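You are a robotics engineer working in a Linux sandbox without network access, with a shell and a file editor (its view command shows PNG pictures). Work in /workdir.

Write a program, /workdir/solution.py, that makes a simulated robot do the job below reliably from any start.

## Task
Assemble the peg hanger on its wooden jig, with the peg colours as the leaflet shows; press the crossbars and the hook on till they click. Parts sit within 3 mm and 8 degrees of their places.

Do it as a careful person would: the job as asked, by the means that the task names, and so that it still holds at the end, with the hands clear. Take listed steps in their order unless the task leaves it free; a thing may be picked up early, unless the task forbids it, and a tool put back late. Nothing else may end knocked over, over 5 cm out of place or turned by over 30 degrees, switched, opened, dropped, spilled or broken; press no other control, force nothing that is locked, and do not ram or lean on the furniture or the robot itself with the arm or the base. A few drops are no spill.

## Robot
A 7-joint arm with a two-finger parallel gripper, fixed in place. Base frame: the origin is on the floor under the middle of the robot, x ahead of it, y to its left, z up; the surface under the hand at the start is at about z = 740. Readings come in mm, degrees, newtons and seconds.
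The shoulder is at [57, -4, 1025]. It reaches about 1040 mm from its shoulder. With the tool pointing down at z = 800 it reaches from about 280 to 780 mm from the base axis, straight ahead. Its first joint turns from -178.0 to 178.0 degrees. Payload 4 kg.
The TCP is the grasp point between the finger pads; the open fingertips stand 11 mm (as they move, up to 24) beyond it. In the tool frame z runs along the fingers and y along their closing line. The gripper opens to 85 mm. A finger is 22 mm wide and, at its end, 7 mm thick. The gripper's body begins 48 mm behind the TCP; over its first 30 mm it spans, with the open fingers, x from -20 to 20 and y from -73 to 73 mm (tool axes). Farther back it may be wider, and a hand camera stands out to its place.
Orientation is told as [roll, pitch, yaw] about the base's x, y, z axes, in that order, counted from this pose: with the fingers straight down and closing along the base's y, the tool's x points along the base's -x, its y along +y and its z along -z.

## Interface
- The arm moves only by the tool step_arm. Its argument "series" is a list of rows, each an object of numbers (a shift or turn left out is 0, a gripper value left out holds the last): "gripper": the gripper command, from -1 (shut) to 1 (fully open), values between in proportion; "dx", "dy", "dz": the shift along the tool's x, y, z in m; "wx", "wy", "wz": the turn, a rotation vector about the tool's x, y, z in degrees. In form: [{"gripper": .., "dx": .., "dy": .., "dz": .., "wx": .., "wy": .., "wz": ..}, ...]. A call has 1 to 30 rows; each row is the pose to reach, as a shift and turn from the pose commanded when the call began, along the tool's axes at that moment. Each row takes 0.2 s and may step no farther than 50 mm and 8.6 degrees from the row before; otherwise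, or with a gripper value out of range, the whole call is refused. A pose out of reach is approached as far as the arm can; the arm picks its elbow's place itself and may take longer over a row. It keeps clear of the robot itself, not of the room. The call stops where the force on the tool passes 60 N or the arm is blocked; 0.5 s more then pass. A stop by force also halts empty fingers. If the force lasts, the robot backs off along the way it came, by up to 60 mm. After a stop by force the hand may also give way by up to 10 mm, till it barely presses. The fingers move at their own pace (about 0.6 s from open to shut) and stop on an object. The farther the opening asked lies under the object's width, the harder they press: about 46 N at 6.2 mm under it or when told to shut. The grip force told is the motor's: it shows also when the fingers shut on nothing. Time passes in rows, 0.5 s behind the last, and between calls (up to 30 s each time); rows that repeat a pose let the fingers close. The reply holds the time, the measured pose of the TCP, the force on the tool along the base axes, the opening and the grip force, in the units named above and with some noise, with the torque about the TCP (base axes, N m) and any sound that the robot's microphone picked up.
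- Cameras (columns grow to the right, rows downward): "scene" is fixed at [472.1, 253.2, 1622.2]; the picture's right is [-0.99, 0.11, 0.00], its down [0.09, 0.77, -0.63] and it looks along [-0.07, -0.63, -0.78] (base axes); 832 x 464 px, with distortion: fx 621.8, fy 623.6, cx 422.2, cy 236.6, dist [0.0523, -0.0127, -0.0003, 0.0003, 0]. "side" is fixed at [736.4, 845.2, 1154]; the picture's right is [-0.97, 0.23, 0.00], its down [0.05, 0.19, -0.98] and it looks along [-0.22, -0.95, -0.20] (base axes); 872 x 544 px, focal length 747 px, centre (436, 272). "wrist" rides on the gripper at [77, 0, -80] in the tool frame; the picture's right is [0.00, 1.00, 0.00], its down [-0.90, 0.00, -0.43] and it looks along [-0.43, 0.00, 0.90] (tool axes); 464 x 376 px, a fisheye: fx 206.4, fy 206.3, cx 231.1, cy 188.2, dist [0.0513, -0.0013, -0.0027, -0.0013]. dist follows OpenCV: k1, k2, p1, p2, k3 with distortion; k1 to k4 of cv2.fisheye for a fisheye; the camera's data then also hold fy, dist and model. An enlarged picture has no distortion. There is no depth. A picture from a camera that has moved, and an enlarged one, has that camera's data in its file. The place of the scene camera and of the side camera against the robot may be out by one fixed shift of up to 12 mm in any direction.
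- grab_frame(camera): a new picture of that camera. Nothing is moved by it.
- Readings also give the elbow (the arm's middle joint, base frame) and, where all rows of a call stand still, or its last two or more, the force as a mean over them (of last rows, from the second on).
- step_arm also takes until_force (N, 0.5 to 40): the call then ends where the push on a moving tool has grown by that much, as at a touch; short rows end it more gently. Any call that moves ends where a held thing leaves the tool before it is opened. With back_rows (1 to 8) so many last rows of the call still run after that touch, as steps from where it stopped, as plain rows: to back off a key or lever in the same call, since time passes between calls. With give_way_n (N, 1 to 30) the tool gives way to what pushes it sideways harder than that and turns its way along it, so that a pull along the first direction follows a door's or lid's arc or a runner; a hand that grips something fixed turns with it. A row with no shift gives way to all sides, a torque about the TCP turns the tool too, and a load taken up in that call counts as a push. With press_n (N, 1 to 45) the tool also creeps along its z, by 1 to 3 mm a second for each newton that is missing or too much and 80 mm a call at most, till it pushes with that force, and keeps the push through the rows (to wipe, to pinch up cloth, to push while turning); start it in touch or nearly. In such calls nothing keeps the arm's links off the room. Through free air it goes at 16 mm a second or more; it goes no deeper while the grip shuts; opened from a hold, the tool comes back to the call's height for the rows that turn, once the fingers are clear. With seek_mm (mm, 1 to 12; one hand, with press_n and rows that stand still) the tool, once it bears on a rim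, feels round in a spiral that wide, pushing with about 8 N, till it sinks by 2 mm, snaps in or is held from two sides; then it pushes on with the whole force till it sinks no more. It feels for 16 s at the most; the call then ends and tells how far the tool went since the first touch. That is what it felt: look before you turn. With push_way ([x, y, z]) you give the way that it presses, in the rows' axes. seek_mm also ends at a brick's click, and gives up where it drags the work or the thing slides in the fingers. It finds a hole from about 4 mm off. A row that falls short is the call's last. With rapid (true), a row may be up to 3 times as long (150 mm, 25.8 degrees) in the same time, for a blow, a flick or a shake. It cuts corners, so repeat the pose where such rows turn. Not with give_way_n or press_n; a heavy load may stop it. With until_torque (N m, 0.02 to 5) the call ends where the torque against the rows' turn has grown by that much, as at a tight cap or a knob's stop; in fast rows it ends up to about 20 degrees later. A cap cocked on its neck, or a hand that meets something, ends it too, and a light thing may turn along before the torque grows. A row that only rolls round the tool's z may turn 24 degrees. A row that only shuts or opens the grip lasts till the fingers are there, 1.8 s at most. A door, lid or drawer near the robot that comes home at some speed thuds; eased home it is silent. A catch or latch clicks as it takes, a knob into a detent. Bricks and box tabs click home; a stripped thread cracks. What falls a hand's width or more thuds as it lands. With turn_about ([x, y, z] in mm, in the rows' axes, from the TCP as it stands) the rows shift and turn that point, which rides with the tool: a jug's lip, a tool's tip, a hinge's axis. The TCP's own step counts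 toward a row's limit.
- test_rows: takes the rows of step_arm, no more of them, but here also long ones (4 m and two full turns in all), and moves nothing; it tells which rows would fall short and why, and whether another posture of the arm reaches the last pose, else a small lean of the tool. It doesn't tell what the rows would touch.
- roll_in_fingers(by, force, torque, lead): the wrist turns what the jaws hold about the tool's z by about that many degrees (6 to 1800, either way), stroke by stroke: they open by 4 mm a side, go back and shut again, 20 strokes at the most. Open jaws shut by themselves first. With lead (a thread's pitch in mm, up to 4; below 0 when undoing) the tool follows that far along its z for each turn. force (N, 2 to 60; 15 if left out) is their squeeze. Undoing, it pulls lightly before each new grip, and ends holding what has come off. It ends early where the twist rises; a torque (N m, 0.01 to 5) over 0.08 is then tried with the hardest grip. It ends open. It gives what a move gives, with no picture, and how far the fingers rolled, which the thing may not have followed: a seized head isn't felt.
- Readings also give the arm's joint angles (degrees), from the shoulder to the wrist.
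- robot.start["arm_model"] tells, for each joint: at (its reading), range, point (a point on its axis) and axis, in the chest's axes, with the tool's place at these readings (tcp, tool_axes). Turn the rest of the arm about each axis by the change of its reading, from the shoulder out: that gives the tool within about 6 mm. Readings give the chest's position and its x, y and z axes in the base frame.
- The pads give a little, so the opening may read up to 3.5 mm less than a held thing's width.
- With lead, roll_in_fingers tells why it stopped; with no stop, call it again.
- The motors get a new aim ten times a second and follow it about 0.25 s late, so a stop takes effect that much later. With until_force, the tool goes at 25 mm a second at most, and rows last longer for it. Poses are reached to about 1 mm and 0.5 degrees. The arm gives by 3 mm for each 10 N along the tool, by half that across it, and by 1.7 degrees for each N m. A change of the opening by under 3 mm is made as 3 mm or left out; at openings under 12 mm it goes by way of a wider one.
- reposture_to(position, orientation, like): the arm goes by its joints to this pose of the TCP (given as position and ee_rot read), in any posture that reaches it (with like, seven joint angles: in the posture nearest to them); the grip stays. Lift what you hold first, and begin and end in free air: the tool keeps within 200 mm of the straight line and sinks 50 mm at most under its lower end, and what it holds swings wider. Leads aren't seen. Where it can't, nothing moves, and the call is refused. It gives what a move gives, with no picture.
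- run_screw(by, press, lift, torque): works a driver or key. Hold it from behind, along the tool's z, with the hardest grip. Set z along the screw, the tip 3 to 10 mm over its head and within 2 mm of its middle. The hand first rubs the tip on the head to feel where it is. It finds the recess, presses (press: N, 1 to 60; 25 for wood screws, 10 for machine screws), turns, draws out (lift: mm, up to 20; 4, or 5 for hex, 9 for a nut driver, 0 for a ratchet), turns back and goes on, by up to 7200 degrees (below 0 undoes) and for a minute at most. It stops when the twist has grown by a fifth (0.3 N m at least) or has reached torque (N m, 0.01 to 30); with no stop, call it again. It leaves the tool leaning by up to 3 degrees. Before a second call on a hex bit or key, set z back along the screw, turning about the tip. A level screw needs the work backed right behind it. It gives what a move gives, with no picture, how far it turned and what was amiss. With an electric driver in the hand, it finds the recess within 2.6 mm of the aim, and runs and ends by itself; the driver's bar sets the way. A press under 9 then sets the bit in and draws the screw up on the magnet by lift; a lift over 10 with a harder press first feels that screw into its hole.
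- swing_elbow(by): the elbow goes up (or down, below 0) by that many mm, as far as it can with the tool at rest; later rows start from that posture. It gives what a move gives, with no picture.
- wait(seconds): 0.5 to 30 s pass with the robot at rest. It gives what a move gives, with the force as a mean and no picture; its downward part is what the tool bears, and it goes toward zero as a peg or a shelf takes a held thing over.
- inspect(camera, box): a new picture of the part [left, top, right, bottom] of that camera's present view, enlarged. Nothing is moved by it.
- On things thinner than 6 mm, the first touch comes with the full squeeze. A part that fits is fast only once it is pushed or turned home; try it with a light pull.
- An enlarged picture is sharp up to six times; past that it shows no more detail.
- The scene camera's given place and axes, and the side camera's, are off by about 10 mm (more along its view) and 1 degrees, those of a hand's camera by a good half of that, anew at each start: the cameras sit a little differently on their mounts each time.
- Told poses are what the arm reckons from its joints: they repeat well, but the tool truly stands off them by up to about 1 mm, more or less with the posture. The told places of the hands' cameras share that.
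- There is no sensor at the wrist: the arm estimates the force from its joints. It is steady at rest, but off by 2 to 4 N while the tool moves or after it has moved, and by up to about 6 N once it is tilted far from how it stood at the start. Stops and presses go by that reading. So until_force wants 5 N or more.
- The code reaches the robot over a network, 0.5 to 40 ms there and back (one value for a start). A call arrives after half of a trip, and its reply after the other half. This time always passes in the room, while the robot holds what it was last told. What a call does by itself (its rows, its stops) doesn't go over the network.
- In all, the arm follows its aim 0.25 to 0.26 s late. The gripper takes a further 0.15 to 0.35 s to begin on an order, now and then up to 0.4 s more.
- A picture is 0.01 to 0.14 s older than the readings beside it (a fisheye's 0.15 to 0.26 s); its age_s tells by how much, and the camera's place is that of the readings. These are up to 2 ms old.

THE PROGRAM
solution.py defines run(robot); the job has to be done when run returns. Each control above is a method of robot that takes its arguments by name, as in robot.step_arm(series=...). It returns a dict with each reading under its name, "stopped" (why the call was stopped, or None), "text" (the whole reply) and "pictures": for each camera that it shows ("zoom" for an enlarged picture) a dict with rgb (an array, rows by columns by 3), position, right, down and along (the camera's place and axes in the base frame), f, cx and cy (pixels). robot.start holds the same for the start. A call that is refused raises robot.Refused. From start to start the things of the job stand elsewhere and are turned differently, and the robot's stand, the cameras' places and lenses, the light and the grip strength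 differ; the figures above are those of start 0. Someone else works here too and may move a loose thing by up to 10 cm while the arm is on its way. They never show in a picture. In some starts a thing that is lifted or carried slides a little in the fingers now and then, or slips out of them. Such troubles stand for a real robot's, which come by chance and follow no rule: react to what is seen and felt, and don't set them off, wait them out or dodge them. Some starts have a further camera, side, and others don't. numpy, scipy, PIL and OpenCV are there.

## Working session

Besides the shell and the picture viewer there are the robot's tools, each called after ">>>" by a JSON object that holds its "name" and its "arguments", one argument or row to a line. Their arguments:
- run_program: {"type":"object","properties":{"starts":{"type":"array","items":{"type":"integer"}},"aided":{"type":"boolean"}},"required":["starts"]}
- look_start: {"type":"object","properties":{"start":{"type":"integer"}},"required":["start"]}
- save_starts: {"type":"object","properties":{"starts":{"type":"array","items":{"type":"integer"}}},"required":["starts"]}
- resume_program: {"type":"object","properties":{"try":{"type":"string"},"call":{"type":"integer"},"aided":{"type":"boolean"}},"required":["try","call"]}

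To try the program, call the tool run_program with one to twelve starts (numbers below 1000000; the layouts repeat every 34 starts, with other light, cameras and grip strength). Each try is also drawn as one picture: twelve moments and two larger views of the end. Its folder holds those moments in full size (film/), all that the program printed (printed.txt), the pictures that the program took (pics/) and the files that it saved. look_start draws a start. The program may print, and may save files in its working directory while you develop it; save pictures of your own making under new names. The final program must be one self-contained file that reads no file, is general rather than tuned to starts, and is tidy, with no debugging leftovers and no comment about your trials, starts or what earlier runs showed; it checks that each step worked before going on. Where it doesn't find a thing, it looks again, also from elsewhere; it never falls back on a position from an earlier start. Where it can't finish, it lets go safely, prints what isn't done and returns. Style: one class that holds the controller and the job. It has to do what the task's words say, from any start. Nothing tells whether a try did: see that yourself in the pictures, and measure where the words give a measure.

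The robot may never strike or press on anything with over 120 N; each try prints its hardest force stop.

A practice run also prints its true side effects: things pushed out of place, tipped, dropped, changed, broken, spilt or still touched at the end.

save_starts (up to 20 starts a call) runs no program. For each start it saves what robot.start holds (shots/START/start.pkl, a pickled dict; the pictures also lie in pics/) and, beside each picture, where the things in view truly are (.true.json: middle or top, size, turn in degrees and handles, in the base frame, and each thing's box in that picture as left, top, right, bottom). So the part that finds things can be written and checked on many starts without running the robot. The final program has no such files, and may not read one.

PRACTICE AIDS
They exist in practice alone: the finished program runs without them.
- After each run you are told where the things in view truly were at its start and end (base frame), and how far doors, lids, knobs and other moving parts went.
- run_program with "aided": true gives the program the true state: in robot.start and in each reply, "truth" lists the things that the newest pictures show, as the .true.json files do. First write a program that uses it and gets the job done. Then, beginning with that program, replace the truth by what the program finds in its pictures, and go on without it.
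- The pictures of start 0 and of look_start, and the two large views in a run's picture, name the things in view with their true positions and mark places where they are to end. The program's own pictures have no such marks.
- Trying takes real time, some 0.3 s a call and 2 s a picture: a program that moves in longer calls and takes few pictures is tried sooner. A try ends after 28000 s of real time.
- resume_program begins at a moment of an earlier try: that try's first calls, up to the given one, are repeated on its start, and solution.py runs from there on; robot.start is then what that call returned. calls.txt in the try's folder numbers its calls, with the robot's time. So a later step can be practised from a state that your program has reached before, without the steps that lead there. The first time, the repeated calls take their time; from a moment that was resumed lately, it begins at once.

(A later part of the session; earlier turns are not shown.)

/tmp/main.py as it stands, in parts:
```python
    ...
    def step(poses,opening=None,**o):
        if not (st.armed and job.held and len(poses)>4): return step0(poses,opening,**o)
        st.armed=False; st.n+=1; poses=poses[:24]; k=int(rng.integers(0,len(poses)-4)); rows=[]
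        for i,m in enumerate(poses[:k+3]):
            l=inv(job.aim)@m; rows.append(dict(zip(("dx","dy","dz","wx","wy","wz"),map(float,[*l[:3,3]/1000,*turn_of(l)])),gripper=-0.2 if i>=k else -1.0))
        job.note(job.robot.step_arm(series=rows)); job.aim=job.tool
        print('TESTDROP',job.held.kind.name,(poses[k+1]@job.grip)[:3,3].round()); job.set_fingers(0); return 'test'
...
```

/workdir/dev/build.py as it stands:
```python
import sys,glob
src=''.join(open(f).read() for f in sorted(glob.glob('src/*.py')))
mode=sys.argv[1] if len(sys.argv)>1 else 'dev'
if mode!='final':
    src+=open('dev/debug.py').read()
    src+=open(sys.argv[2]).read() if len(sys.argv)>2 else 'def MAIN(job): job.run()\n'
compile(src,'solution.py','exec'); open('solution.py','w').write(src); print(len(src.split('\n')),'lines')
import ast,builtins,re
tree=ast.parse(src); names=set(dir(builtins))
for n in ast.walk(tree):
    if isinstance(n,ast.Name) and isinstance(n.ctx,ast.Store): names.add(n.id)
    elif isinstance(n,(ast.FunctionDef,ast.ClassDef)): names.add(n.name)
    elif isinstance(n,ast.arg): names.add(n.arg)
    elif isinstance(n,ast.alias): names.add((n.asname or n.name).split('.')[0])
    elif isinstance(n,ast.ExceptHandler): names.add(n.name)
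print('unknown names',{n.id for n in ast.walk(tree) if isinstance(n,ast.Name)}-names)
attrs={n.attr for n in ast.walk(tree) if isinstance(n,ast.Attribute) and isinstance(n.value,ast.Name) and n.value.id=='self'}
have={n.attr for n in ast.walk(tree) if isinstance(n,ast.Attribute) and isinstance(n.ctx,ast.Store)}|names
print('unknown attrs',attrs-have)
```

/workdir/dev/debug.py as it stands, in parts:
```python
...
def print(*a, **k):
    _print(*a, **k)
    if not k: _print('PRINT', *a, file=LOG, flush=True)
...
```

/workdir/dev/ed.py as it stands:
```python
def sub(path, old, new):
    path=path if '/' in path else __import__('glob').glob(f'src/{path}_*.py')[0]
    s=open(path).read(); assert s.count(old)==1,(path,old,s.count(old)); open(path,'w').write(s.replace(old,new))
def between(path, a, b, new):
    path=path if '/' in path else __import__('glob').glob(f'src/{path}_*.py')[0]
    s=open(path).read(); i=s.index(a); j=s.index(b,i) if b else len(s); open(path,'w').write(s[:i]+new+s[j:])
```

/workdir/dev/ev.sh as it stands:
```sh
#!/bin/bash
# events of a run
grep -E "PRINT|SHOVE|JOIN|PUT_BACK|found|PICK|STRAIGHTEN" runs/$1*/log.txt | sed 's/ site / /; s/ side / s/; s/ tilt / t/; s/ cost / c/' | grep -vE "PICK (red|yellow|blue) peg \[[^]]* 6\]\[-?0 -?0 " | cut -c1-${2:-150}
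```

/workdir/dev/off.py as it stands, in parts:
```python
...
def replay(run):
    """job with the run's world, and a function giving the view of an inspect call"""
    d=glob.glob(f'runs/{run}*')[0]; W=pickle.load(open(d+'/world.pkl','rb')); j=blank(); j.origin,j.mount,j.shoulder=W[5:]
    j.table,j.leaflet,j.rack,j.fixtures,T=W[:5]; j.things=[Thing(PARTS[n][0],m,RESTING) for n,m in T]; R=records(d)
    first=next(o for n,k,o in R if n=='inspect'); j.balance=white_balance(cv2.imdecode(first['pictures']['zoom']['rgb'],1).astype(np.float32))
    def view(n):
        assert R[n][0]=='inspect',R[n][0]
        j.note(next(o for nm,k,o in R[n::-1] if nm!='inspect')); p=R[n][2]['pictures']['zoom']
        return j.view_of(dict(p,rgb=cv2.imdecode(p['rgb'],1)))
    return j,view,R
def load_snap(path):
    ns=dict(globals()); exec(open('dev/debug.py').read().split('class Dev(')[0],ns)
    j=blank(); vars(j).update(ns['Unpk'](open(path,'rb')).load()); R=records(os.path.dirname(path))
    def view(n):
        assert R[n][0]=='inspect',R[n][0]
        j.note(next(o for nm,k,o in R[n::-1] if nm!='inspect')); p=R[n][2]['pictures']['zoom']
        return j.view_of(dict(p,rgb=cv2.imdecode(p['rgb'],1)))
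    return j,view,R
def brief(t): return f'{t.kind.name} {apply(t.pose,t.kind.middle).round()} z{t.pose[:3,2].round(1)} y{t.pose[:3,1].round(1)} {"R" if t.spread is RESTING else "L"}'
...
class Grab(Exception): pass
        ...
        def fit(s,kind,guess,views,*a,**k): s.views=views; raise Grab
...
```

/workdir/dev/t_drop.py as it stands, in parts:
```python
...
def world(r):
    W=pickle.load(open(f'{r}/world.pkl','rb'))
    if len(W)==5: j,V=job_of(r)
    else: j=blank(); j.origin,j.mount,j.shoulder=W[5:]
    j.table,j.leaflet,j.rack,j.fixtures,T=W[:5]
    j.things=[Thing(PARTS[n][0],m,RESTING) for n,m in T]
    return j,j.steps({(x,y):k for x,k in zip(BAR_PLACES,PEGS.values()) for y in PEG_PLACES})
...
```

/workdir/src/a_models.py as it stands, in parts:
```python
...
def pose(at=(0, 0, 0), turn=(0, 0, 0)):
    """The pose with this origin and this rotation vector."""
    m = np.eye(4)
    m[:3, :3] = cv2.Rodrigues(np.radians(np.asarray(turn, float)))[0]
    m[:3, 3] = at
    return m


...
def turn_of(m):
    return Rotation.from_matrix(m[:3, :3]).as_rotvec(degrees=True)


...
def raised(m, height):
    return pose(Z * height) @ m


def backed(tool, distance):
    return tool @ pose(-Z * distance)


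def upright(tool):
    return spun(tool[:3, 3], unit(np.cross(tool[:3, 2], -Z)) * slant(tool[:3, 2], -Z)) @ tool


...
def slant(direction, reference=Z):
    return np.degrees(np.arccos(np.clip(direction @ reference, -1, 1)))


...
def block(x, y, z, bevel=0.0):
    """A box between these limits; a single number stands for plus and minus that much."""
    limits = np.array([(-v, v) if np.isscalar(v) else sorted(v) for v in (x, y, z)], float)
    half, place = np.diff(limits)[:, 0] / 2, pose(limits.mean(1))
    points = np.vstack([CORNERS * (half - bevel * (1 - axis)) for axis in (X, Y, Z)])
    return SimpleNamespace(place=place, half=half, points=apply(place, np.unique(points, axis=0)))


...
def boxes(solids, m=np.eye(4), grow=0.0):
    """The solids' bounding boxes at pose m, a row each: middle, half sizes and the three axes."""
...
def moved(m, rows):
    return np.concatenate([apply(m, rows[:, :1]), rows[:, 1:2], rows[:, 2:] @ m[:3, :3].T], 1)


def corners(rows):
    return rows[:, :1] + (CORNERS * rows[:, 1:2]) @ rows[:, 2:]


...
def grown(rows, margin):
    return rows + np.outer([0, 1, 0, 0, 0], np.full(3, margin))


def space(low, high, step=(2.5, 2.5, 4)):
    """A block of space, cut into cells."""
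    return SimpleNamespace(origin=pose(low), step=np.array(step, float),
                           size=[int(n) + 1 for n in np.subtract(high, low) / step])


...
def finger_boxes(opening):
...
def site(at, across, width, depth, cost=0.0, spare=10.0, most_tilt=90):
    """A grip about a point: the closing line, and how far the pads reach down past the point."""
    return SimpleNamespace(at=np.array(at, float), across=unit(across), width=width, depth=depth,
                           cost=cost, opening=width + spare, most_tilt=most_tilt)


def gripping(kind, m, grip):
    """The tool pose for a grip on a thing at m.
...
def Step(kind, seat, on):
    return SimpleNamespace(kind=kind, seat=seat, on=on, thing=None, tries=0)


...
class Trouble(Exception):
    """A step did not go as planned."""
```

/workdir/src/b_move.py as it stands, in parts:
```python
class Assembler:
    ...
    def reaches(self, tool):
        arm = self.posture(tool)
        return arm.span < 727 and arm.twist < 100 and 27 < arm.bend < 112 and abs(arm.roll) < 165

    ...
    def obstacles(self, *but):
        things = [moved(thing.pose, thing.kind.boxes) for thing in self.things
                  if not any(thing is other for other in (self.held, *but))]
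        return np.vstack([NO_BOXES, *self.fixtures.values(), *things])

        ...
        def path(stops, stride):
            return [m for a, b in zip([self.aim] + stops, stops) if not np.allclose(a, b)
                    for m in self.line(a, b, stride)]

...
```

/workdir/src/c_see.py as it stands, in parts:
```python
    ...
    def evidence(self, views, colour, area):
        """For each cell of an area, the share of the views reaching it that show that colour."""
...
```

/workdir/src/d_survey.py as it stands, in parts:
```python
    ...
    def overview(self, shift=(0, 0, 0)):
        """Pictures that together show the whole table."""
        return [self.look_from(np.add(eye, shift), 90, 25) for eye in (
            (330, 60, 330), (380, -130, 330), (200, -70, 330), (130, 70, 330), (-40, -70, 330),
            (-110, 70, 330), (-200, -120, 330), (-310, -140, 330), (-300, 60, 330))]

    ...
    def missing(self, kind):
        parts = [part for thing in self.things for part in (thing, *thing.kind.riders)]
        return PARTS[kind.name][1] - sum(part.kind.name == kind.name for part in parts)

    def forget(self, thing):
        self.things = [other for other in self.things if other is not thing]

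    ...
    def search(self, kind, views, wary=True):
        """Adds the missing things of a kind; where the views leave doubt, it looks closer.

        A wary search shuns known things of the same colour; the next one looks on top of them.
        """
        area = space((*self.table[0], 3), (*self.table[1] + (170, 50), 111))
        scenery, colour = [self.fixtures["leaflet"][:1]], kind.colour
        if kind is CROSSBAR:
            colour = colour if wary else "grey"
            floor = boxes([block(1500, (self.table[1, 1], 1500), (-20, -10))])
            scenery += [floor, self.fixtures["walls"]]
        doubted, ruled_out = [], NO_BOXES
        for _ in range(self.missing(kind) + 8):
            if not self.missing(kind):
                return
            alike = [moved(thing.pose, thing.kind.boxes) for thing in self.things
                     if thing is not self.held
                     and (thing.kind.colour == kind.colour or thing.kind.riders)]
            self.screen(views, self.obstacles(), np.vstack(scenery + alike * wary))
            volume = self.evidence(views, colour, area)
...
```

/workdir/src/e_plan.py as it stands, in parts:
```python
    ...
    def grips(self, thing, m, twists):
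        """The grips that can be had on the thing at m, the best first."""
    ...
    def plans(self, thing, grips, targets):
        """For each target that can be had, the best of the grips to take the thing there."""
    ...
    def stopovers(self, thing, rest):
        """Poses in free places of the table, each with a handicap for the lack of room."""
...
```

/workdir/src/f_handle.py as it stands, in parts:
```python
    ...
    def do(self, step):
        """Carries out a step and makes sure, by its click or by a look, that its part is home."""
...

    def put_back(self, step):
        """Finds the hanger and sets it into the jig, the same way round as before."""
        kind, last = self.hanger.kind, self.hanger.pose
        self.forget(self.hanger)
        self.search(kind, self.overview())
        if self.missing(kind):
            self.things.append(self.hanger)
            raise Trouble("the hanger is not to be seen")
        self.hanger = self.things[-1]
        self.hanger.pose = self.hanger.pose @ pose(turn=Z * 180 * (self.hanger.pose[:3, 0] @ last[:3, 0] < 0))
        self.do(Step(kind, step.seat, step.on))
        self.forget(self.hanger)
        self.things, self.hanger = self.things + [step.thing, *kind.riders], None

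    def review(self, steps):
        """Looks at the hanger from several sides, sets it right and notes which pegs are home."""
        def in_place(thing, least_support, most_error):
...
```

View /tmp/t.png

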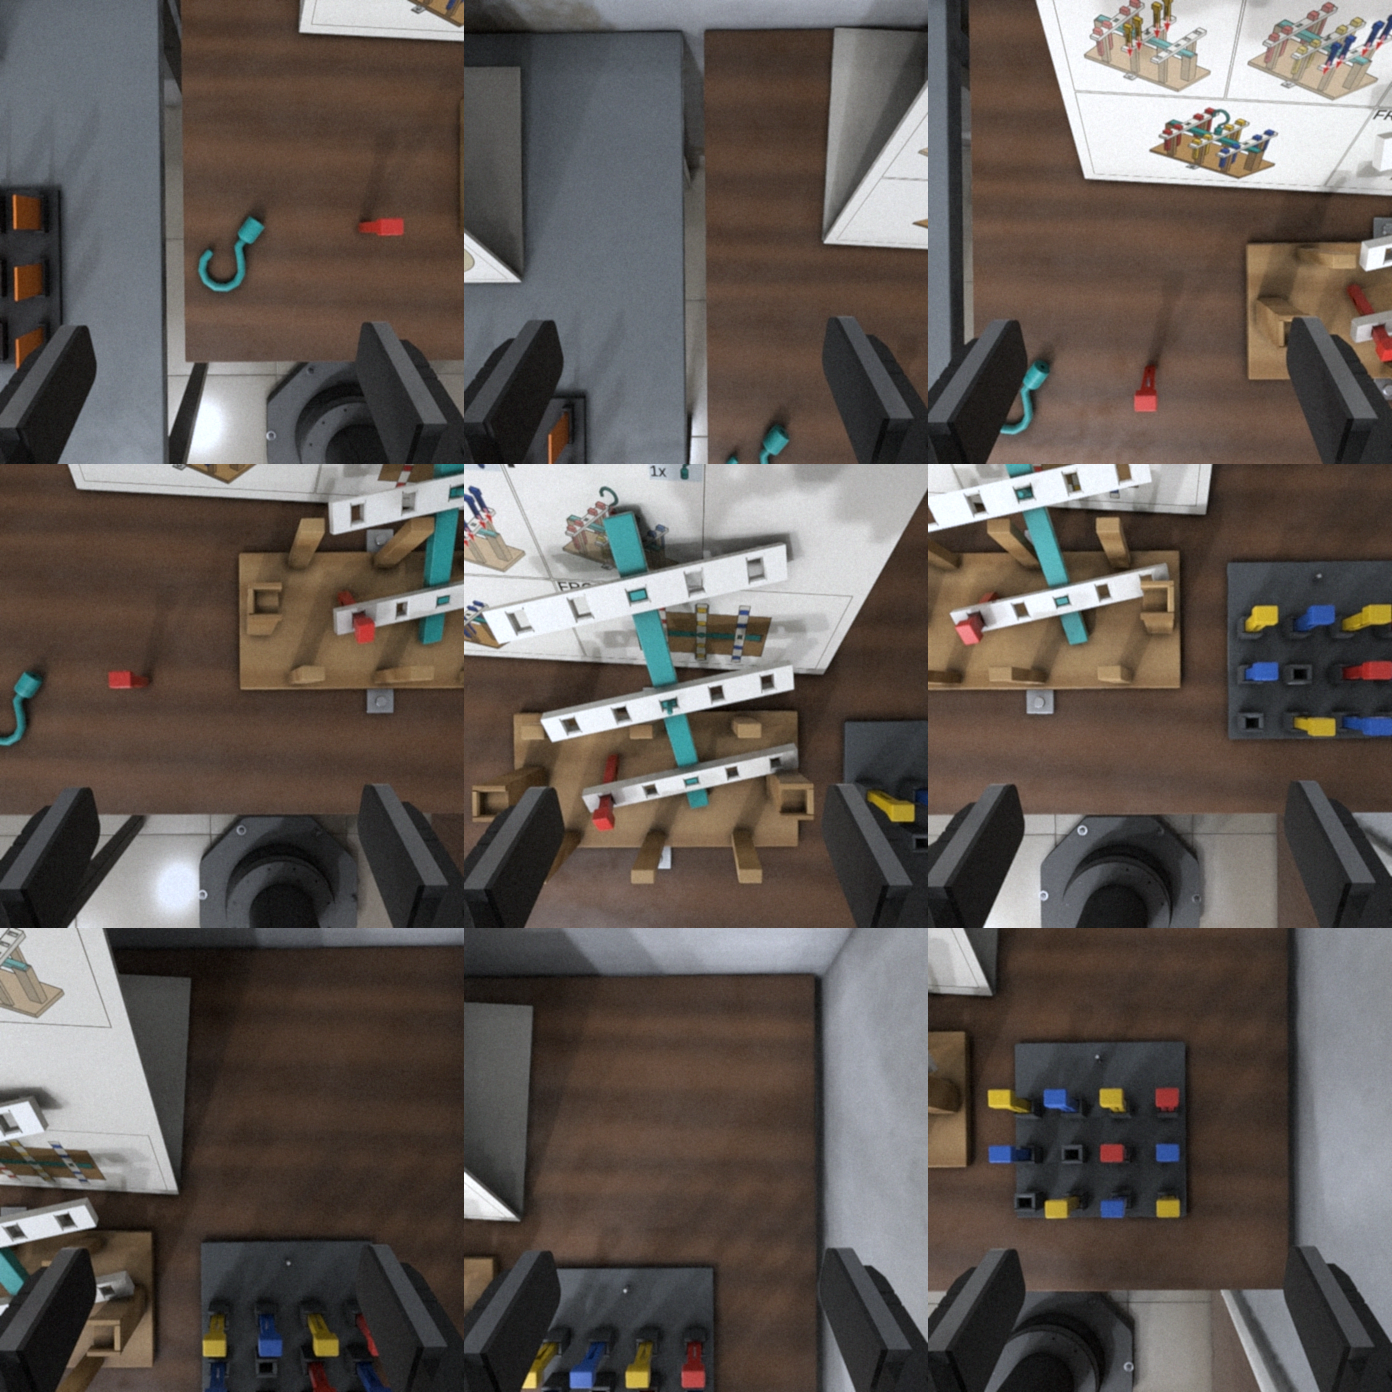

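```bash
cd /workdir && cat > /tmp/e.py <<'E'
exec(open('dev/ed.py').read())
sub('d','''        A wary search shuns known things of the same colour; the next one looks on top of them.
        """
        area = space((*self.table[0], 3), (*self.table[1] + (170, 50), 111))
        scenery, colour = [self.fixtures["leaflet"][:1]], kind.colour
        if kind is CROSSBAR:
            colour = colour if wary else "grey"
            floor = boxes([block(1500, (self.table[1, 1], 1500), (-20, -10))])
            scenery += [floor, self.fixtures["walls"]]
''','''        A wary search shuns the leaflet and known things of the same colour; the next one looks
        on top of them.
        """
        area = space((*self.table[0], 3), (*self.table[1] + (170, 50), 111 if wary else 171))
        leaflet, colour = self.fixtures["leaflet"][:1], kind.colour
        scenery = [leaflet if wary else NO_BOXES]
        if kind is CROSSBAR:
            colour = colour if wary else "grey"
            floor = boxes([block(1500, (self.table[1, 1], 1500), (-20, -10))])
            scenery = [leaflet, floor, self.fixtures["walls"]]
''')
between('f','''    def put_back(self, step):''','''        self.do(Step(kind, step.seat, step.on))''','''    def put_back(self, step):
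        """Finds the hanger and sets it into the jig, the way round that its pegs' colours ask."""
        def colours_fit(m):
            return sum(self.evidence(views, peg.kind.colour, SimpleNamespace(
                origin=m @ inv(step.seat) @ raised(peg.pose, 60), step=(1, 1, 4), size=(1, 1, 14)
            )).max() for peg in kind.riders if peg.kind.drop)

        kind, views = self.hanger.kind, self.overview()
        self.forget(self.hanger)
        self.search(kind, views)
        if self.missing(kind):
            self.things.append(self.hanger)
            raise Trouble("the hanger is not to be seen")
        self.hanger = self.things[-1]
        self.hanger.pose = max((self.hanger.pose @ turn for turn in SPINE.likes), key=colours_fit)
''')
E
python /tmp/e.py; cat dev/resume.py dev/m_surv.py; awk '/def free_hand/,0' src/f_handle.py; cat src/z_end.py
```

```text
"""python dev/resume.py SNAPFILE MAIN.py : dev build with that snapshot embedded as SNAP"""
import sys,base64,zlib,subprocess
blob=base64.b64encode(zlib.compress(open(sys.argv[1],'rb').read())).decode()
open('/tmp/main.py','w').write(f'SNAP = "{blob}"\n'+open(sys.argv[2]).read())
subprocess.run([sys.executable,'dev/build.py','dev','/tmp/main.py'])
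def MAIN(job):
    global SETBACKS
    SETBACKS=6
    restore(job,SNAP); carry_on(job,survey=True)
    def free_hand(self):
        """Gets the hand out of touch, and empty."""
        self.move(self.line(self.aim, self.drawn_in(raised(self.tool, 60)), 10))
        if self.held and self.opening > 1.8:
            self.put_away()
        self.held = None

    def clear_jig(self, steps, step):
        """Moves a step's parts away from the jig; the hanger is lifted off one that it covers."""
        for thing in list(self.things):
            if thing.kind is step.kind and not thing.seated and room_to_hanger(thing) < 25:
                deep = step.tries % 2 == (self.floor_under(middle_of(thing)) > 7)
                if steps[1].thing and deep and not (self.hanger or self.can_grip(thing)):
                    self.join(steps[0].thing)
                    self.move_aside(self.hanger, [(steps[0].seat, 0)])
                self.move_aside(thing, self.seats(step))
        if self.hanger:
            self.review(steps)
            self.survey()

    def work(self, steps):
        """Does what is still to do; a peg that gives trouble is left till last."""
        hook = steps[-1]
        if not steps[0].thing and hook.tries < 3:
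            hook.tries += 1
            self.clear_jig(steps, hook)
        for step in sorted(steps, key=lambda step: bool(step.kind.drop) and step.tries >= TRIES - 3):
            if step.thing or (step.kind.drop and step.tries >= TRIES):
                continue
            if step.tries >= TRIES:
                return
            step.tries += 1
            if step.kind.small:
                self.clear_jig(steps, step)
            self.do(step)
            if step.kind is SPINE and step.tries > 1:
                self.check_pin(step)

    def assemble(self):
        self.find_jig()
        self.survey()
        steps = self.steps(self.read_leaflet())
        for setbacks in range(SETBACKS):
            try:
                if setbacks:
                    self.free_hand()
                    self.review(steps)
                    self.survey()
                self.work(steps)
                self.review(steps)
            except (Trouble, self.robot.Refused) as trouble:
                print(trouble)
                continue
            left = [step for step in steps if not step.thing]
            if not left or (left[0].tries >= TRIES and not left[0].kind.drop) \
                    or all(step.tries >= TRIES for step in left):
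                break
        return [step.kind.name for step in steps if not step.thing]

    def run(self):
        try:
            left = self.assemble()
        except (Trouble, self.robot.Refused) as trouble:
            left = [f"the whole hanger ({trouble})"]
        if not left:
            print("The hanger is assembled.")
            return
        print("Not done:", ", ".join(left))
        try:
            self.free_hand()
        except (Trouble, self.robot.Refused) as trouble:
            print(trouble)
            self.set_fingers(self.opening + RELEASE)


def run(robot):
    Assembler(robot).run()
```

```bash
cd /workdir && python dev/resume.py runs/051_start409/snap297.pkl dev/m_surv.py && wc -l solution.py
```

```text
1901 lines
unknown names set()
unknown attrs set()
1900 solution.py
```

>>> {"name": "resume_program", "arguments": {
  "try": "051_start409",
  "call": 297
}}

```text
start 409: the program ran to its end; ended at 665 s after 39 calls; force stops 0; side effects: none; picture: runs/057_start409/film.png
truly, at the start (base frame, mm): hanger spine middle [742.0, -298.0, 754.0], turned 121.0 degrees; red peg middle [237.0, -590.0, 779.0], turned -135.0 degrees; red peg middle [237.0, -534.0, 779.0], turned -135.0 degrees; red peg middle [209.0, -675.0, 779.0], turned -135.0 degrees; red peg middle [209.0, -619.0, 779.0], turned -135.0 degrees; yellow peg middle [152.0, -619.0, 779.0], turned -135.0 degrees; yellow peg middle [294.0, -590.0, 779.0], turned -135.0 degrees; yellow peg middle [209.0, -562.0, 779.0], turned -135.0 degrees; yellow peg middle [237.0, -647.0, 779.0], turned -135.0 degrees; blue peg middle [265.0, -619.0, 779.0], turned -135.0 degrees; blue peg middle [181.0, -590.0, 779.0], turned -135.0 degrees; blue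 peg middle [265.0, -562.0, 779.0], turned -135.0 degrees; blue peg middle [181.0, -647.0, 779.0], turned -135.0 degrees; white crossbar middle [520.0, -355.0, 744.0], turned -132.0 degrees; white crossbar middle [559.0, -289.0, 744.0], turned -118.0 degrees; white crossbar middle [586.0, -235.0, 744.0], turned -136.0 degrees
truly, at the end (base frame, mm): hanger spine middle [468.0, -531.0, 823.0], turned 147.0 degrees; red peg middle [544.0, -278.0, 773.0], turned -134.0 degrees; red peg middle [456.0, -442.0, 776.0], turned -33.0 degrees; red peg middle [209.0, -675.0, 779.0], turned -135.0 degrees; red peg middle [209.0, -619.0, 779.0], turned -135.0 degrees; yellow peg middle [152.0, -619.0, 779.0], turned -135.0 degrees; yellow peg middle [294.0, -590.0, 779.0], turned -135.0 degrees; yellow peg middle [209.0, -562.0, 779.0], turned -135.0 degrees; yellow peg middle [237.0, -647.0, 779.0], turned -135.0 degrees; blue peg middle [265.0, -619.0, 779.0], turned -135.0 degrees; blue peg middle [181.0, -590.0, 779.0], turned -135.0 degrees; blue peg middle [265.0, -562.0, 779.0], turned -135.0 degrees; blue peg middle [181.0, -647.0, 779.0], turned -135.0 degrees; white crossbar middle [415.0, -496.0, 782.0], turned -33.0 degrees; white crossbar middle [468.0, -531.0, 823.0], turned -33.0 degrees; white crossbar middle [521.0, -566.0, 863.0], turned -33.0 degrees
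Not done: the whole hanger (there is no way to take the spine)
calls 38 cpu 11 clock 665.2
```

```bash
cd /workdir && cat src/e_plan.py; bash dev/ev.sh 057; ls runs/057*/snap*
```

```text
    # ------------------------------------------------------------------------------ planning

    def strain(self, tool, opening, obstacles, own):
        """What speaks against bringing the hand to a pose; infinite where it cannot be done."""
        way = [tool, backed(tool, HOVER), raised(tool, 45)]
        if slant(tool[:3, 2], -Z) > 61 or not all(self.reaches(m) for m in way):
            return np.inf
        fingers = finger_boxes(opening)
        hand = np.vstack([fingers, grown(HAND_BOXES, 4)])
        if corners(moved(tool, hand))[..., 2].min() < 0.2 or gap(moved(tool, fingers), own, 1) < 0.5:
            return np.inf
        rooms = []
        for m in way + [backed(tool, d) for d in (4, 15, 35)] + [raised(tool, 20)]:
            rooms.append(gap(moved(m, hand), obstacles, 5))
            if rooms[-1] < 0.2:
                return np.inf
        arm, to_wall = self.posture(tool), backed(tool, HAND_LENGTH)[0, 3] - self.table[0, 0]
        return (5 * (5 - min(rooms[1:])) + 0.3 * max(0, arm.span - 695)
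                + 0.01 * arm.twist * max(0, 240 - to_wall)  # There the elbow swings toward the wall.
                + 0.2 * max(0, abs(arm.roll) - 125) + 0.5 * max(0, 40 - arm.bend))

    def grips(self, thing, m, twists):
        """The grips that can be had on the thing at m, the best first."""
        kind, obstacles, grips = thing.kind, self.obstacles(thing), []
        own = moved(m, kind.boxes)
        roof = obstacles[corners(obstacles)[..., 2].min(1) > corners(own)[..., 2].max()]
        misses = [tool for place, tool in self.failed_grips if distance(place, m) < 6]
        if any(gap(moved(pose(Z * height), own), roof) < 1 for height in range(8, 100, 8)) \
                or (len(misses) > 1 and kind.small and apply(m, kind.middle)[2] < 20):
            return []
        for site, side, tilt, (skew, lean) in itertools.product(kind.sites, (1, -1), TILTS, twists):
            slope = abs(m[2, :3] @ site.across)
            if slope > (0.35 if twists is SQUARE else 0.72) or abs(tilt) > site.most_tilt \
                    or (abs(lean) > 4 and site.width not in range(12, 17)) \
                    or (skew and not kind.small):
                continue
            grip = SimpleNamespace(site=site, side=side, tilt=tilt, skew=skew, lean=lean)
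            grip.opening = min(85, site.opening + 0.4 * abs(skew) - 3 * (twists is TWISTED))
            tool = gripping(kind, m, grip)
            grip.cost = (site.cost + 0.5 * abs(tilt) + abs(skew) + 2 * abs(lean) + 50 * slope
                         + self.strain(tool, grip.opening, obstacles, own))
            if grip.cost < np.inf:
                grip.cost += 20 * sum(distance(tool, miss) + norm(turn_of(inv(tool) @ miss)) < 20
                                      for miss in misses)
                grip.hold = held_by(tool, m, site)
                grips.append(grip)
        return cheapest_first(grips)

    def plans(self, thing, grips, targets):
        """For each target that can be had, the best of the grips to take the thing there."""
        obstacles = self.obstacles(thing)
        plans = []
        for target, handicap in targets:
            best = SimpleNamespace(cost=np.inf)
            for grip in grips:
                if grip.cost + handicap >= best.cost:
                    break
                cost = grip.cost + handicap + self.strain(
                    target @ inv(grip.hold), grip.site.width + RELEASE, obstacles, NO_BOXES)
                if cost < best.cost:
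                    best = SimpleNamespace(**{**vars(grip), "cost": cost, "target": target})
            plans += [best] * bool(best.cost < np.inf)
        return cheapest_first(plans)

    def stopovers(self, thing, rest):
        """Poses in free places of the table, each with a handicap for the lack of room."""
        kind = thing.kind
        obstacles = np.vstack([self.obstacles(thing), grown(HANGER, 10)])
        low, high = self.table[0] + 40, self.table[1] - 40
        spots = []
        for x, y in itertools.product(*(np.arange(b, a, -20) for a, b in zip(low, high))):
            room = gap(boxes([block(1, 1, (0, 150))], pose((x, y, 0))), obstacles, 110)
            span = self.posture(pose((x, y, 60)) @ TOOL_DOWN).span
            risk = (110 - room) + max(0, span - 580) + 2 * max(0, y - high[1] + 60)
            spots.append((0.2 * risk, x, y))
        chosen, targets = [], []
        for handicap, x, y in sorted(spots):
            if len(targets) > 36 or any(np.hypot(x - a, y - b) < 70 for a, b in chosen):
                continue
            for yaw in range(0, 360, 30):
                m = pose((x, y, 0), Z * yaw) @ rest @ pose(-kind.middle)
                m = raised(m, rest[2, 3] - apply(m, kind.points)[:, 2].min())
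                points = apply(m, kind.points)[:, :2]
                if (points > low - 30).all() and (points < high + 30).all() \
                        and gap(moved(m, kind.boxes), obstacles) > 14:
                    targets.append((m, handicap))
                    chosen.append((x, y))
        return targets

    def direct(self, thing, m, seats):
        """The ways to take the thing from m straight to a seat, with the hand nearly upright."""
        return [plan for plan in self.plans(thing, self.grips(thing, m, SQUARE), seats)
                if slant(plan.target[:3, 2], m[:3, 2]) < 30]

    def detour(self, thing, grips, seats, rests):
        """A move to a free place of the table from which the thing can go on to a seat, if given."""
        for number, rest in enumerate(rests):
            for plan in self.plans(thing, grips, self.stopovers(thing, rest))[:8]:
                if not seats or self.direct(thing, plan.target, seats) or self.detour(
                        thing, self.grips(thing, plan.target, SQUARE), seats, rests[:min(number, 1)]):
                    return plan
        return None

    def strokes(self, thing):
        """Level strokes that would shove the thing toward open table, the best first.

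        Each is the first and the last place of the tip, and where the thing is likely to end.
        """
        own, obstacles = moved(thing.pose, thing.kind.boxes), self.obstacles(thing)
        middle, floor = middle_of(thing), self.floor_under(middle_of(thing))
        area = space((*middle[:2] - 250, floor + 3), (*middle[:2] + 250, floor + 3), (2, 2, 2))
        heights = corners(obstacles)[..., 2]
        walls = obstacles[(heights.max(1) > floor + 2) & (heights.min(1) < floor + 16)]
        walls = walls[[gap(moved(pose(Z * -3), own), box[None]) > -2 for box in walls]]
        table = boxes([block(*np.transpose(self.table + [[20], [-20]]), 1)])
        room = distance_transform_edt(plan_view(table, area) > plan_view(obstacles, area))
        way_out = distance_transform_edt(room < 14)

        points = np.argwhere(plan_view(own, area))[::3] @ (1j, 1)
        hits = self.random.choice(points, STROKES)
        ways = np.exp(1j * np.radians(15 * self.random.integers(24, size=STROKES)))
        starts = hits - ways * self.random.uniform(5, 14, STROKES)
        ends = hits + ways * self.random.uniform(1, 6, STROKES) ** 2
        shifts, turns = shoved(points, plan_view(walls, area), starts, ends, 3 if self.held else 5)
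        places = points.mean() + shifts
        merits = (looked_up(way_out, points.mean()) - looked_up(way_out, places)
                  + 0.2 * abs(shifts) + 0.03 * np.minimum(abs(turns), 60))
        return [apply(area.origin, [(2 * z.real, 2 * z.imag, 0) for z in (starts[k], ends[k], places[k])])
                for k in np.argsort(-merits) if merits[k] > 1.5]

    def best_stroke(self, thing):
        """The tool's poses for the best stroke that the held peg or the shut fingers can make."""
        tip = self.grip[:3, 3] if self.held else Z * tip_reach(0)
        body = grown(self.body(self.opening if self.held else 0), 1.5)
        fixed, everything = self.obstacles(thing), self.obstacles()

        def free(poses, obstacles):
            return all(gap(moved(m, body), obstacles, 1) > 0 and self.reaches(m) for m in poses)

        turns = [pose(turn=Z * yaw) @ TOOL_DOWN @ pose(turn=lean * axis) @ pose(-tip)
                 for lean in (0, 12, -12, 24, -24, 36, -36, 46, -46)
                 for axis in (X, Y)[:1 + (0 < abs(lean) < 30)] for yaw in (90, 0, 180)]
        turns = [m for m in turns if corners(moved(m, body))[..., 2].min() > -8]
        for first, last, place in self.strokes(thing):
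            for turn in turns:
                start, end = pose(first) @ turn, pose(last) @ turn
                if free([end], fixed) and free([start], everything) \
                        and free(self.line(start, end, 5), fixed) \
                        and free(self.line(start, backed(start, REACH_IN), 10), everything):
                    return start, end, place
        return None
#7 JOIN
#7 PUT_BACK
PRINT Not done: the whole hanger (there is no way to take the spine)
PRINT calls 38 cpu 11 clock 665.2
runs/057_start409/snap0.pkl
runs/057_start409/snap37.pkl
```

```bash
cd /workdir && cat > /tmp/a.py <<'E'
exec(open('dev/off.py').read())
j,view,R=load_snap('runs/057_start409/snap37.pkl')
h=j.hanger; print(brief(h),h.pose[:3,0]); kind=h.kind; m=h.pose
obst=j.obstacles(h); own=moved(m,kind.boxes)
roof = obst[corners(obst)[..., 2].min(1) > corners(own)[..., 2].max()]; print(len(roof))
G=j.grips(h,m,SQUARE); print([(g.site.at[0],g.side,g.tilt,round(g.cost)) for g in G])
for st,side,tilt in itertools.product(kind.sites,(1,-1),(0,10,-10,20,-20,32,-32)):
    g=SimpleNamespace(site=st,side=side,tilt=tilt,skew=0,lean=0,opening=st.opening)
    tool=gripping(kind,m,g); way=[tool,backed(tool,HOVER),raised(tool,45)]
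    hand=np.vstack([finger_boxes(g.opening),grown(HAND_BOXES,4)])
    print(st.at[0],side,tilt,round(slant(tool[:3,2],-Z)),[j.reaches(w) for w in way],round(gap(moved(tool,finger_boxes(g.opening)),own,1),1),[round(gap(moved(w,hand),obst,5),1) for w in way])
seats=j.seats(Step(kind,j.all_steps[0].seat,None))
print([(round(p.cost),slant(p.target[:3,2],m[:3,2])) for p in j.plans(h,G,seats)])
print(len(j.stopovers(h,np.eye(4))))
E
python /tmp/a.py
```

```text
spine [-19 -71 83] z[-0 0.5 0.8] y[-1 -0.2 0.1] L [-0.2 0.8 -0.5]
0
[(np.float64(-37.5), 1, -10, 10), (np.float64(-37.5), 1, -4, 12), (np.float64(-37.5), 1, -20, 14), (np.float64(-37.5), -1, 4, 14), (np.float64(-37.5), -1, 10, 14), (np.float64(-37.5), -1, 20, 20), (np.float64(-37.5), -1, 32, 31), (np.float64(37.5), 1, -32, 40), (np.float64(37.5), -1, 32, 47)]
-37.5 1 0 33 [np.False_, np.False_, np.True_] 1 [5, 5, 5]
-37.5 1 10 43 [np.False_, np.False_, np.False_] 1 [5, 5, 5]
-37.5 1 -10 23 [np.True_, np.True_, np.True_] 1 [5, 5, 5]
-37.5 1 20 53 [np.False_, np.False_, np.False_] 1 [5, 5, 5]
-37.5 1 -20 13 [np.True_, np.True_, np.True_] 1 [5, 5, 5]
-37.5 1 32 65 [np.False_, np.False_, np.False_] 1 [5, 5, 5]
-37.5 1 -32 1 [np.True_, np.True_, np.True_] 1 [np.float64(-5.7), 5, 5]
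-37.5 -1 0 33 [np.False_, np.False_, np.True_] 1 [5, 5, 5]
-37.5 -1 10 23 [np.True_, np.True_, np.True_] 1 [5, 5, 5]
-37.5 -1 -10 43 [np.False_, np.False_, np.False_] 1 [5, 5, 5]
-37.5 -1 20 13 [np.True_, np.True_, np.True_] 1 [5, 5, 5]
-37.5 -1 -20 53 [np.False_, np.False_, np.False_] 1 [5, 5, 5]
-37.5 -1 32 1 [np.True_, np.True_, np.True_] 1 [5, 5, 5]
-37.5 -1 -32 65 [np.False_, np.False_, np.False_] 1 [np.float64(-4.9), 5, 5]
37.5 1 0 33 [np.False_, np.False_, np.False_] 1 [np.float64(-4.5), 5, 5]
37.5 1 10 43 [np.False_, np.False_, np.False_] 1 [np.float64(-4.5), 5, 5]
37.5 1 -10 23 [np.False_, np.True_, np.True_] 1 [np.float64(-4.1), 5, 5]
37.5 1 20 53 [np.False_, np.False_, np.False_] 1 [np.float64(-4.7), 5, 5]
37.5 1 -20 13 [np.True_, np.True_, np.True_] 1 [np.float64(-0.6), 5, 5]
37.5 1 32 65 [np.False_, np.False_, np.False_] -2.1 [np.float64(-4.3), 5, 5]
37.5 1 -32 1 [np.True_, np.True_, np.True_] 1 [np.float64(1.0), 5, 5]
37.5 -1 0 33 [np.False_, np.False_, np.False_] 1 [np.float64(-4.5), 5, 5]
37.5 -1 10 23 [np.False_, np.True_, np.True_] 1 [np.float64(-4.1), 5, 5]
37.5 -1 -10 43 [np.False_, np.False_, np.False_] 1 [np.float64(-4.5), 5, 5]
37.5 -1 20 13 [np.True_, np.True_, np.True_] 1 [np.float64(-0.6), 5, 5]
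37.5 -1 -20 53 [np.False_, np.False_, np.False_] 1 [np.float64(-4.7), 5, 5]
37.5 -1 32 1 [np.True_, np.True_, np.True_] 1 [np.float64(1.0), 5, 5]
37.5 -1 -32 65 [np.False_, np.False_, np.False_] -2.1 [np.float64(-4.3), 5, 5]
[(10, np.float64(32.88895363238101))]
0
```

```bash
cd /workdir && cat > /tmp/e.py <<'E'
exec(open('dev/ed.py').read())
sub('e','''        """The ways to take the thing from m straight to a seat, with the hand nearly upright."""
        return [plan for plan in self.plans(thing, self.grips(thing, m, SQUARE), seats)
                if slant(plan.target[:3, 2], m[:3, 2]) < 30]''','''        """The ways to take the thing from m straight to a seat, without tipping it far."""
        return [plan for plan in self.plans(thing, self.grips(thing, m, SQUARE), seats)
                if slant(plan.target[:3, 2], m[:3, 2]) < (60 if thing.kind.riders else 30)]''')
E
python /tmp/e.py; python dev/resume.py runs/051_start409/snap297.pkl dev/m_surv.py
```

```text
1901 lines
unknown names set()
unknown attrs set()
```

>>> {"name": "resume_program", "arguments": {
  "try": "051_start409",
  "call": 297
}}

```text
start 409: the program ran to its end; ended at 1170 s after 337 calls; force stops 0; side effects: none; picture: runs/058_start409/film.png
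truly, at the start (base frame, mm): hanger spine middle [742.0, -298.0, 754.0], turned 121.0 degrees; red peg middle [237.0, -590.0, 779.0], turned -135.0 degrees; red peg middle [237.0, -534.0, 779.0], turned -135.0 degrees; red peg middle [209.0, -675.0, 779.0], turned -135.0 degrees; red peg middle [209.0, -619.0, 779.0], turned -135.0 degrees; yellow peg middle [152.0, -619.0, 779.0], turned -135.0 degrees; yellow peg middle [294.0, -590.0, 779.0], turned -135.0 degrees; yellow peg middle [209.0, -562.0, 779.0], turned -135.0 degrees; yellow peg middle [237.0, -647.0, 779.0], turned -135.0 degrees; blue peg middle [265.0, -619.0, 779.0], turned -135.0 degrees; blue peg middle [181.0, -590.0, 779.0], turned -135.0 degrees; blue peg middle [265.0, -562.0, 779.0], turned -135.0 degrees; blue peg middle [181.0, -647.0, 779.0], turned -135.0 degrees; white crossbar middle [520.0, -355.0, 744.0], turned -132.0 degrees; white crossbar middle [559.0, -289.0, 744.0], turned -118.0 degrees; white crossbar middle [586.0, -235.0, 744.0], turned -136.0 degrees
truly, at the end (base frame, mm): hanger spine middle [431.0, -467.0, 824.0], turned 45.0 degrees; red peg middle [508.0, -437.0, 805.0], turned -135.0 degrees; red peg middle [532.0, -462.0, 805.0], turned -135.0 degrees; red peg middle [437.0, -366.0, 805.0], turned -133.0 degrees; red peg middle [461.0, -391.0, 805.0], turned -134.0 degrees; yellow peg middle [383.0, -419.0, 805.0], turned -135.0 degrees; yellow peg middle [480.0, -515.0, 805.0], turned -135.0 degrees; yellow peg middle [455.0, -491.0, 805.0], turned -135.0 degrees; yellow peg middle [409.0, -444.0, 805.0], turned -135.0 degrees; blue peg middle [402.0, -543.0, 805.0], turned -135.0 degrees; blue peg middle [355.0, -497.0, 805.0], turned -135.0 degrees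; blue peg middle [426.0, -568.0, 805.0], turned -135.0 degrees; blue peg middle [330.0, -472.0, 805.0], turned -135.0 degrees; white crossbar middle [484.0, -414.0, 824.0], turned -135.0 degrees; white crossbar middle [431.0, -467.0, 824.0], turned -135.0 degrees; white crossbar middle [378.0, -520.0, 824.0], turned -135.0 degrees
The hanger is assembled.
calls 336 cpu 36 clock 1170.0
```

```bash
cd /workdir && cat > /tmp/a.py <<'E'
import re,glob,collections
S=collections.defaultdict(lambda:[0,0,[]])
for f in sorted(glob.glob('runs/0[345]*/log.txt')):
    if int(f[5:8])<34: continue
    L=open(f).read().split('\n')
    for i,l in enumerate(L):
        if ' PICK ' in l and 'peg' not in l:
            k=re.search(r'PICK (\w+) (\[.*?\])(\[.*?\]) site (\[.*?\]) w (\S+) side (\S+) tilt (\S+) (\S+) (\S+) cost (\d+)',l)
            if not k: continue
            bad=None
            for m in L[i+1:i+14]:
                if 'INSERT' in m or 'SET_DOWN' in m or 'PICK' in m: break
                if m.startswith('PRINT') and 'TEST' not in m and 'test' not in m: bad=m[6:40]; break
            key=(k[1],k[4] if k[1]=='hook' else '',k[5],abs(int(k[7])),abs(int(k[8])),abs(int(k[9])))
            S[key][0]+=1; S[key][1]+=bad is not None
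            if bad: S[key][2].append(f[5:8]+'_'+f[14:17]+':'+bad.replace('the ','').replace('fingers ','')[:14])
for k in sorted(S):
    if k[0]=='hook' or S[k][1]: print(k,*S[k])
E
python /tmp/a.py
```

```text
('crossbar', '', '19', 0, 0, 0) 162 5 ['036_364:have missed cr', '038_353:have missed cr', '038_360:have missed cr', '051_408:met something ', '051_412:have missed cr']
('crossbar', '', '19', 4, 0, 0) 32 3 ['038_371:arm was stoppe', '046_403:arm was stoppe', '051_414:met something ']
('crossbar', '', '19', 4, 30, 4) 1 1 ['036_364:have missed cr']
('crossbar', '', '19', 20, 30, 0) 1 1 ['036_364:have missed cr']
('crossbar', '', '19', 32, 30, 0) 1 1 ['036_364:have missed cr']
('crossbar', '', '19', 54, 0, 0) 10 4 ['046_401:arm was stoppe', '050_401:crossbar does ', '051_412:crossbar does ', '051_414:crossbar does ']
('hook', '[-11 0 63]', '11', 4, 0, 0) 1 0 []
('hook', '[-14 0 59]', '11', 4, 0, 0) 1 0 []
('hook', '[-14 0 59]', '11', 20, 0, 0) 1 0 []
('hook', '[-15 0 56]', '11', 4, 0, 0) 2 2 ['038_363:have missed ho', '038_363:have missed ho']
('hook', '[-2 0 56]', '41', 0, 0, 0) 1 0 []
('hook', '[-4 0 67]', '11', 0, 0, 4) 1 0 []
('hook', '[-8 0 65]', '11', 4, 0, 0) 3 1 ['051_412:have missed ho']
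('hook', '[0 -4 10]', '16', 0, 0, 4) 1 1 ['036_367:have missed ho']
('hook', '[0 0 10]', '16', 0, 0, 0) 15 0 []
('hook', '[0 0 10]', '16', 0, 0, 10) 1 0 []
('hook', '[0 0 10]', '16', 4, 0, 0) 3 0 []
('hook', '[0 0 10]', '16', 4, 0, 18) 1 1 ['046_406:have missed ho']
('hook', '[0 0 10]', '16', 10, 0, 0) 3 1 ['039_372:met something ']
('hook', '[0 0 10]', '16', 10, 0, 10) 2 0 []
('hook', '[0 0 10]', '16', 20, 30, 0) 1 0 []
('hook', '[0 0 10]', '16', 32, 0, 0) 2 0 []
('hook', '[0 0 10]', '16', 32, 0, 10) 1 0 []
('hook', '[0 0 17]', '16', 0, 0, 0) 2 0 []
('hook', '[0 0 17]', '16', 0, 0, 18) 1 0 []
('hook', '[0 0 17]', '16', 10, 0, 0) 1 0 []
('hook', '[0 0 17]', '16', 20, 0, 4) 1 0 []
('hook', '[0 0 17]', '16', 32, 15, 18) 2 2 ['051_409:have missed ho', '051_409:have missed ho']
('hook', '[0 0 17]', '16', 42, 0, 0) 44 0 []
('hook', '[0 0 17]', '16', 42, 0, 10) 3 0 []
('hook', '[0 0 17]', '16', 42, 30, 10) 1 1 ['046_407:have missed ho']
('hook', '[0 0 17]', '16', 54, 0, 0) 1 0 []
('hook', '[0 0 24]', '6', 0, 0, 0) 48 2 ['039_369:hook is not wh', '051_408:hook is not wh']
('hook', '[0 0 67]', '11', 20, 0, 4) 1 0 []
('hook', '[11 0 63]', '11', 4, 0, 0) 1 0 []
('hook', '[11 0 63]', '11', 20, 0, 0) 4 2 ['035_220:have missed ho', '035_220:have missed ho']
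('hook', '[14 0 59]', '11', 4, 0, 0) 1 0 []
('hook', '[14 0 59]', '11', 4, 0, 4) 1 0 []
('hook', '[15 0 56]', '11', 0, 0, 0) 4 0 []
('hook', '[15 0 56]', '11', 4, 0, 0) 2 1 ['038_363:have missed ho']
('hook', '[15 0 56]', '11', 4, 30, 4) 2 1 ['046_401:have missed ho']
('hook', '[15 0 56]', '11', 10, 0, 4) 1 0 []
('hook', '[15 0 56]', '11', 20, 30, 0) 1 1 ['046_401:have missed ho']
('spine', '', '16', 0, 0, 0) 50 4 ['038_363:met something ', '044_370:spine is not w', '045_370:spine is not w', '051_408:arm was stoppe']
('spine', '', '16', 4, 0, 0) 13 1 ['038_371:met something ']
```

```bash
cd /workdir && cat > /tmp/hk.py <<'E'
exec(open('dev/off.py').read())
import multiprocessing as mp
def one(d):
    if 'is assembled' not in open(d+'/printed.txt').read() or not os.path.exists(d+'/world.pkl'): return None
    try: j,view,R=replay(d[5:])
    except Exception as e: return d+repr(e)
    idx=[n for n,r in enumerate(R) if r[0]=='inspect'][-3:]
    V=[view(n) for n in idx]; seat=pose(Z*88)
    m,s=max((j.fit(HOOK,seat@pose(turn=Z*a),V,(3,3,3,3,3,15),NO_BOXES,3) for a in (0,12,-12)),key=lambda r:r[1])
    return f'{d[5:]} sup {s:.2f} at {(m[:3,3]-seat[:3,3]).round(1)} turn {turn_of(m).round(1)}'
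with mp.Pool(2) as p:
    for o in p.map(one,[d for pat in sys.argv[1:] for d in sorted(glob.glob(f'runs/{pat}*'))]):
        if o: print(o)
E
python /tmp/hk.py 036 038 039 046 051
```

```text
036_start342 sup 0.63 at [ 0.3 -1.3  0.9] turn [-0.8 -0.3 -0.5]
036_start344 sup 0.63 at [ 0.1 -1.   1.5] turn [-0.5 -0.1  0.2]
036_start348 sup 0.68 at [-0.2 -1.   1.4] turn [-0.6 -0.2 -0.7]
036_start350 sup 0.60 at [-0.6 -1.   1.2] turn [-0.5  0.3  0.2]
036_start357 sup 0.61 at [-0.5 -0.8  1. ] turn [-0.3  0.1 -0.1]
036_start364 sup 0.66 at [ 0.3 -1.   0.9] turn [-0.4  0.1 -1.7]
036_start367 sup 0.69 at [-0.1 -1.2  1.2] turn [-0.6  0.2 -0.1]
038_start340 sup 0.64 at [ 0.4 -1.   1.2] turn [-0.7  0.3 -0.4]
038_start351 sup 0.63 at [-0.1 -0.3  2.6] turn [-0.5 -0.1 -0.4]
038_start359 sup 0.63 at [-0.2 -0.9  0.7] turn [-0.4  0.2 -0.4]
038_start360 sup 0.65 at [-0.6 -1.4  1.1] turn [-0.8  0.   0.4]
038_start361 sup 0.59 at [ 0.1 -0.8  1.3] turn [-0.2  0.1 -0.9]
038_start362 sup 0.58 at [ 0.6 -0.8  1.7] turn [-0.3  0.2 -1. ]
038_start363 sup 0.61 at [-0.6 -1.   1.7] turn [-0.6  0.4  0.5]
038_start365 sup 0.64 at [ 0.4 -1.   1. ] turn [-0.4  0.3 -0.8]
038_start371 sup 0.63 at [-1.2 -0.9  0.7] turn [-0.6  0.2 -0.8]
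039_start368 sup 0.57 at [ 0.3 -1.1  1.7] turn [-0.6  0.1 -0.6]
039_start369 sup 0.61 at [ 0.3 -1.3  1.1] turn [-0.8  0.1 -0.2]
039_start372 sup 0.62 at [-0.6 -1.1  1.7] turn [-0.6  0.1  0.1]
046_start400 sup 0.65 at [-0.  -1.1  0.8] turn [-0.7 -0.1 -1.2]
046_start401 sup 0.62 at [ 0.3 -0.8  1.3] turn [-0.6  0.3 -0.4]
046_start402 sup 0.62 at [-0.  -1.2  1.1] turn [-0.6  0.  -0.2]
046_start404 sup 0.63 at [-0.2 -0.8  0.4] turn [-0.4  0.3 -0.1]
046_start405 sup 0.60 at [ 0.1 -1.2  0.9] turn [-0.7  0.1 -0.6]
046_start406 sup 0.70 at [-0.7 -1.   1.7] turn [-0.7  0.2 -0.6]
046_start407 sup 0.59 at [ 0.3 -0.6  1.2] turn [-0.2  0.  -0.8]
051_start408 sup 0.61 at [-0.4 -1.2  2.5] turn [-0.8 -0.2  0.3]
051_start411 sup 0.57 at [ 0.4 -0.7  1. ] turn [-0.1  0.2 -1.2]
051_start412 sup 0.60 at [ 0.4 -1.   1.4] turn [-0.4  0.3  0. ]
051_start413 sup 0.60 at [ 0.3 -1.   1.6] turn [-0.5 -0.3 -1.2]
051_start414 sup 0.62 at [ 0.3 -0.6  1. ] turn [-0.2  0.1 -0.8]
051_start415 sup 0.60 at [-0.2 -0.9  0.6] turn [-0.3  0.2 -0.2]
```

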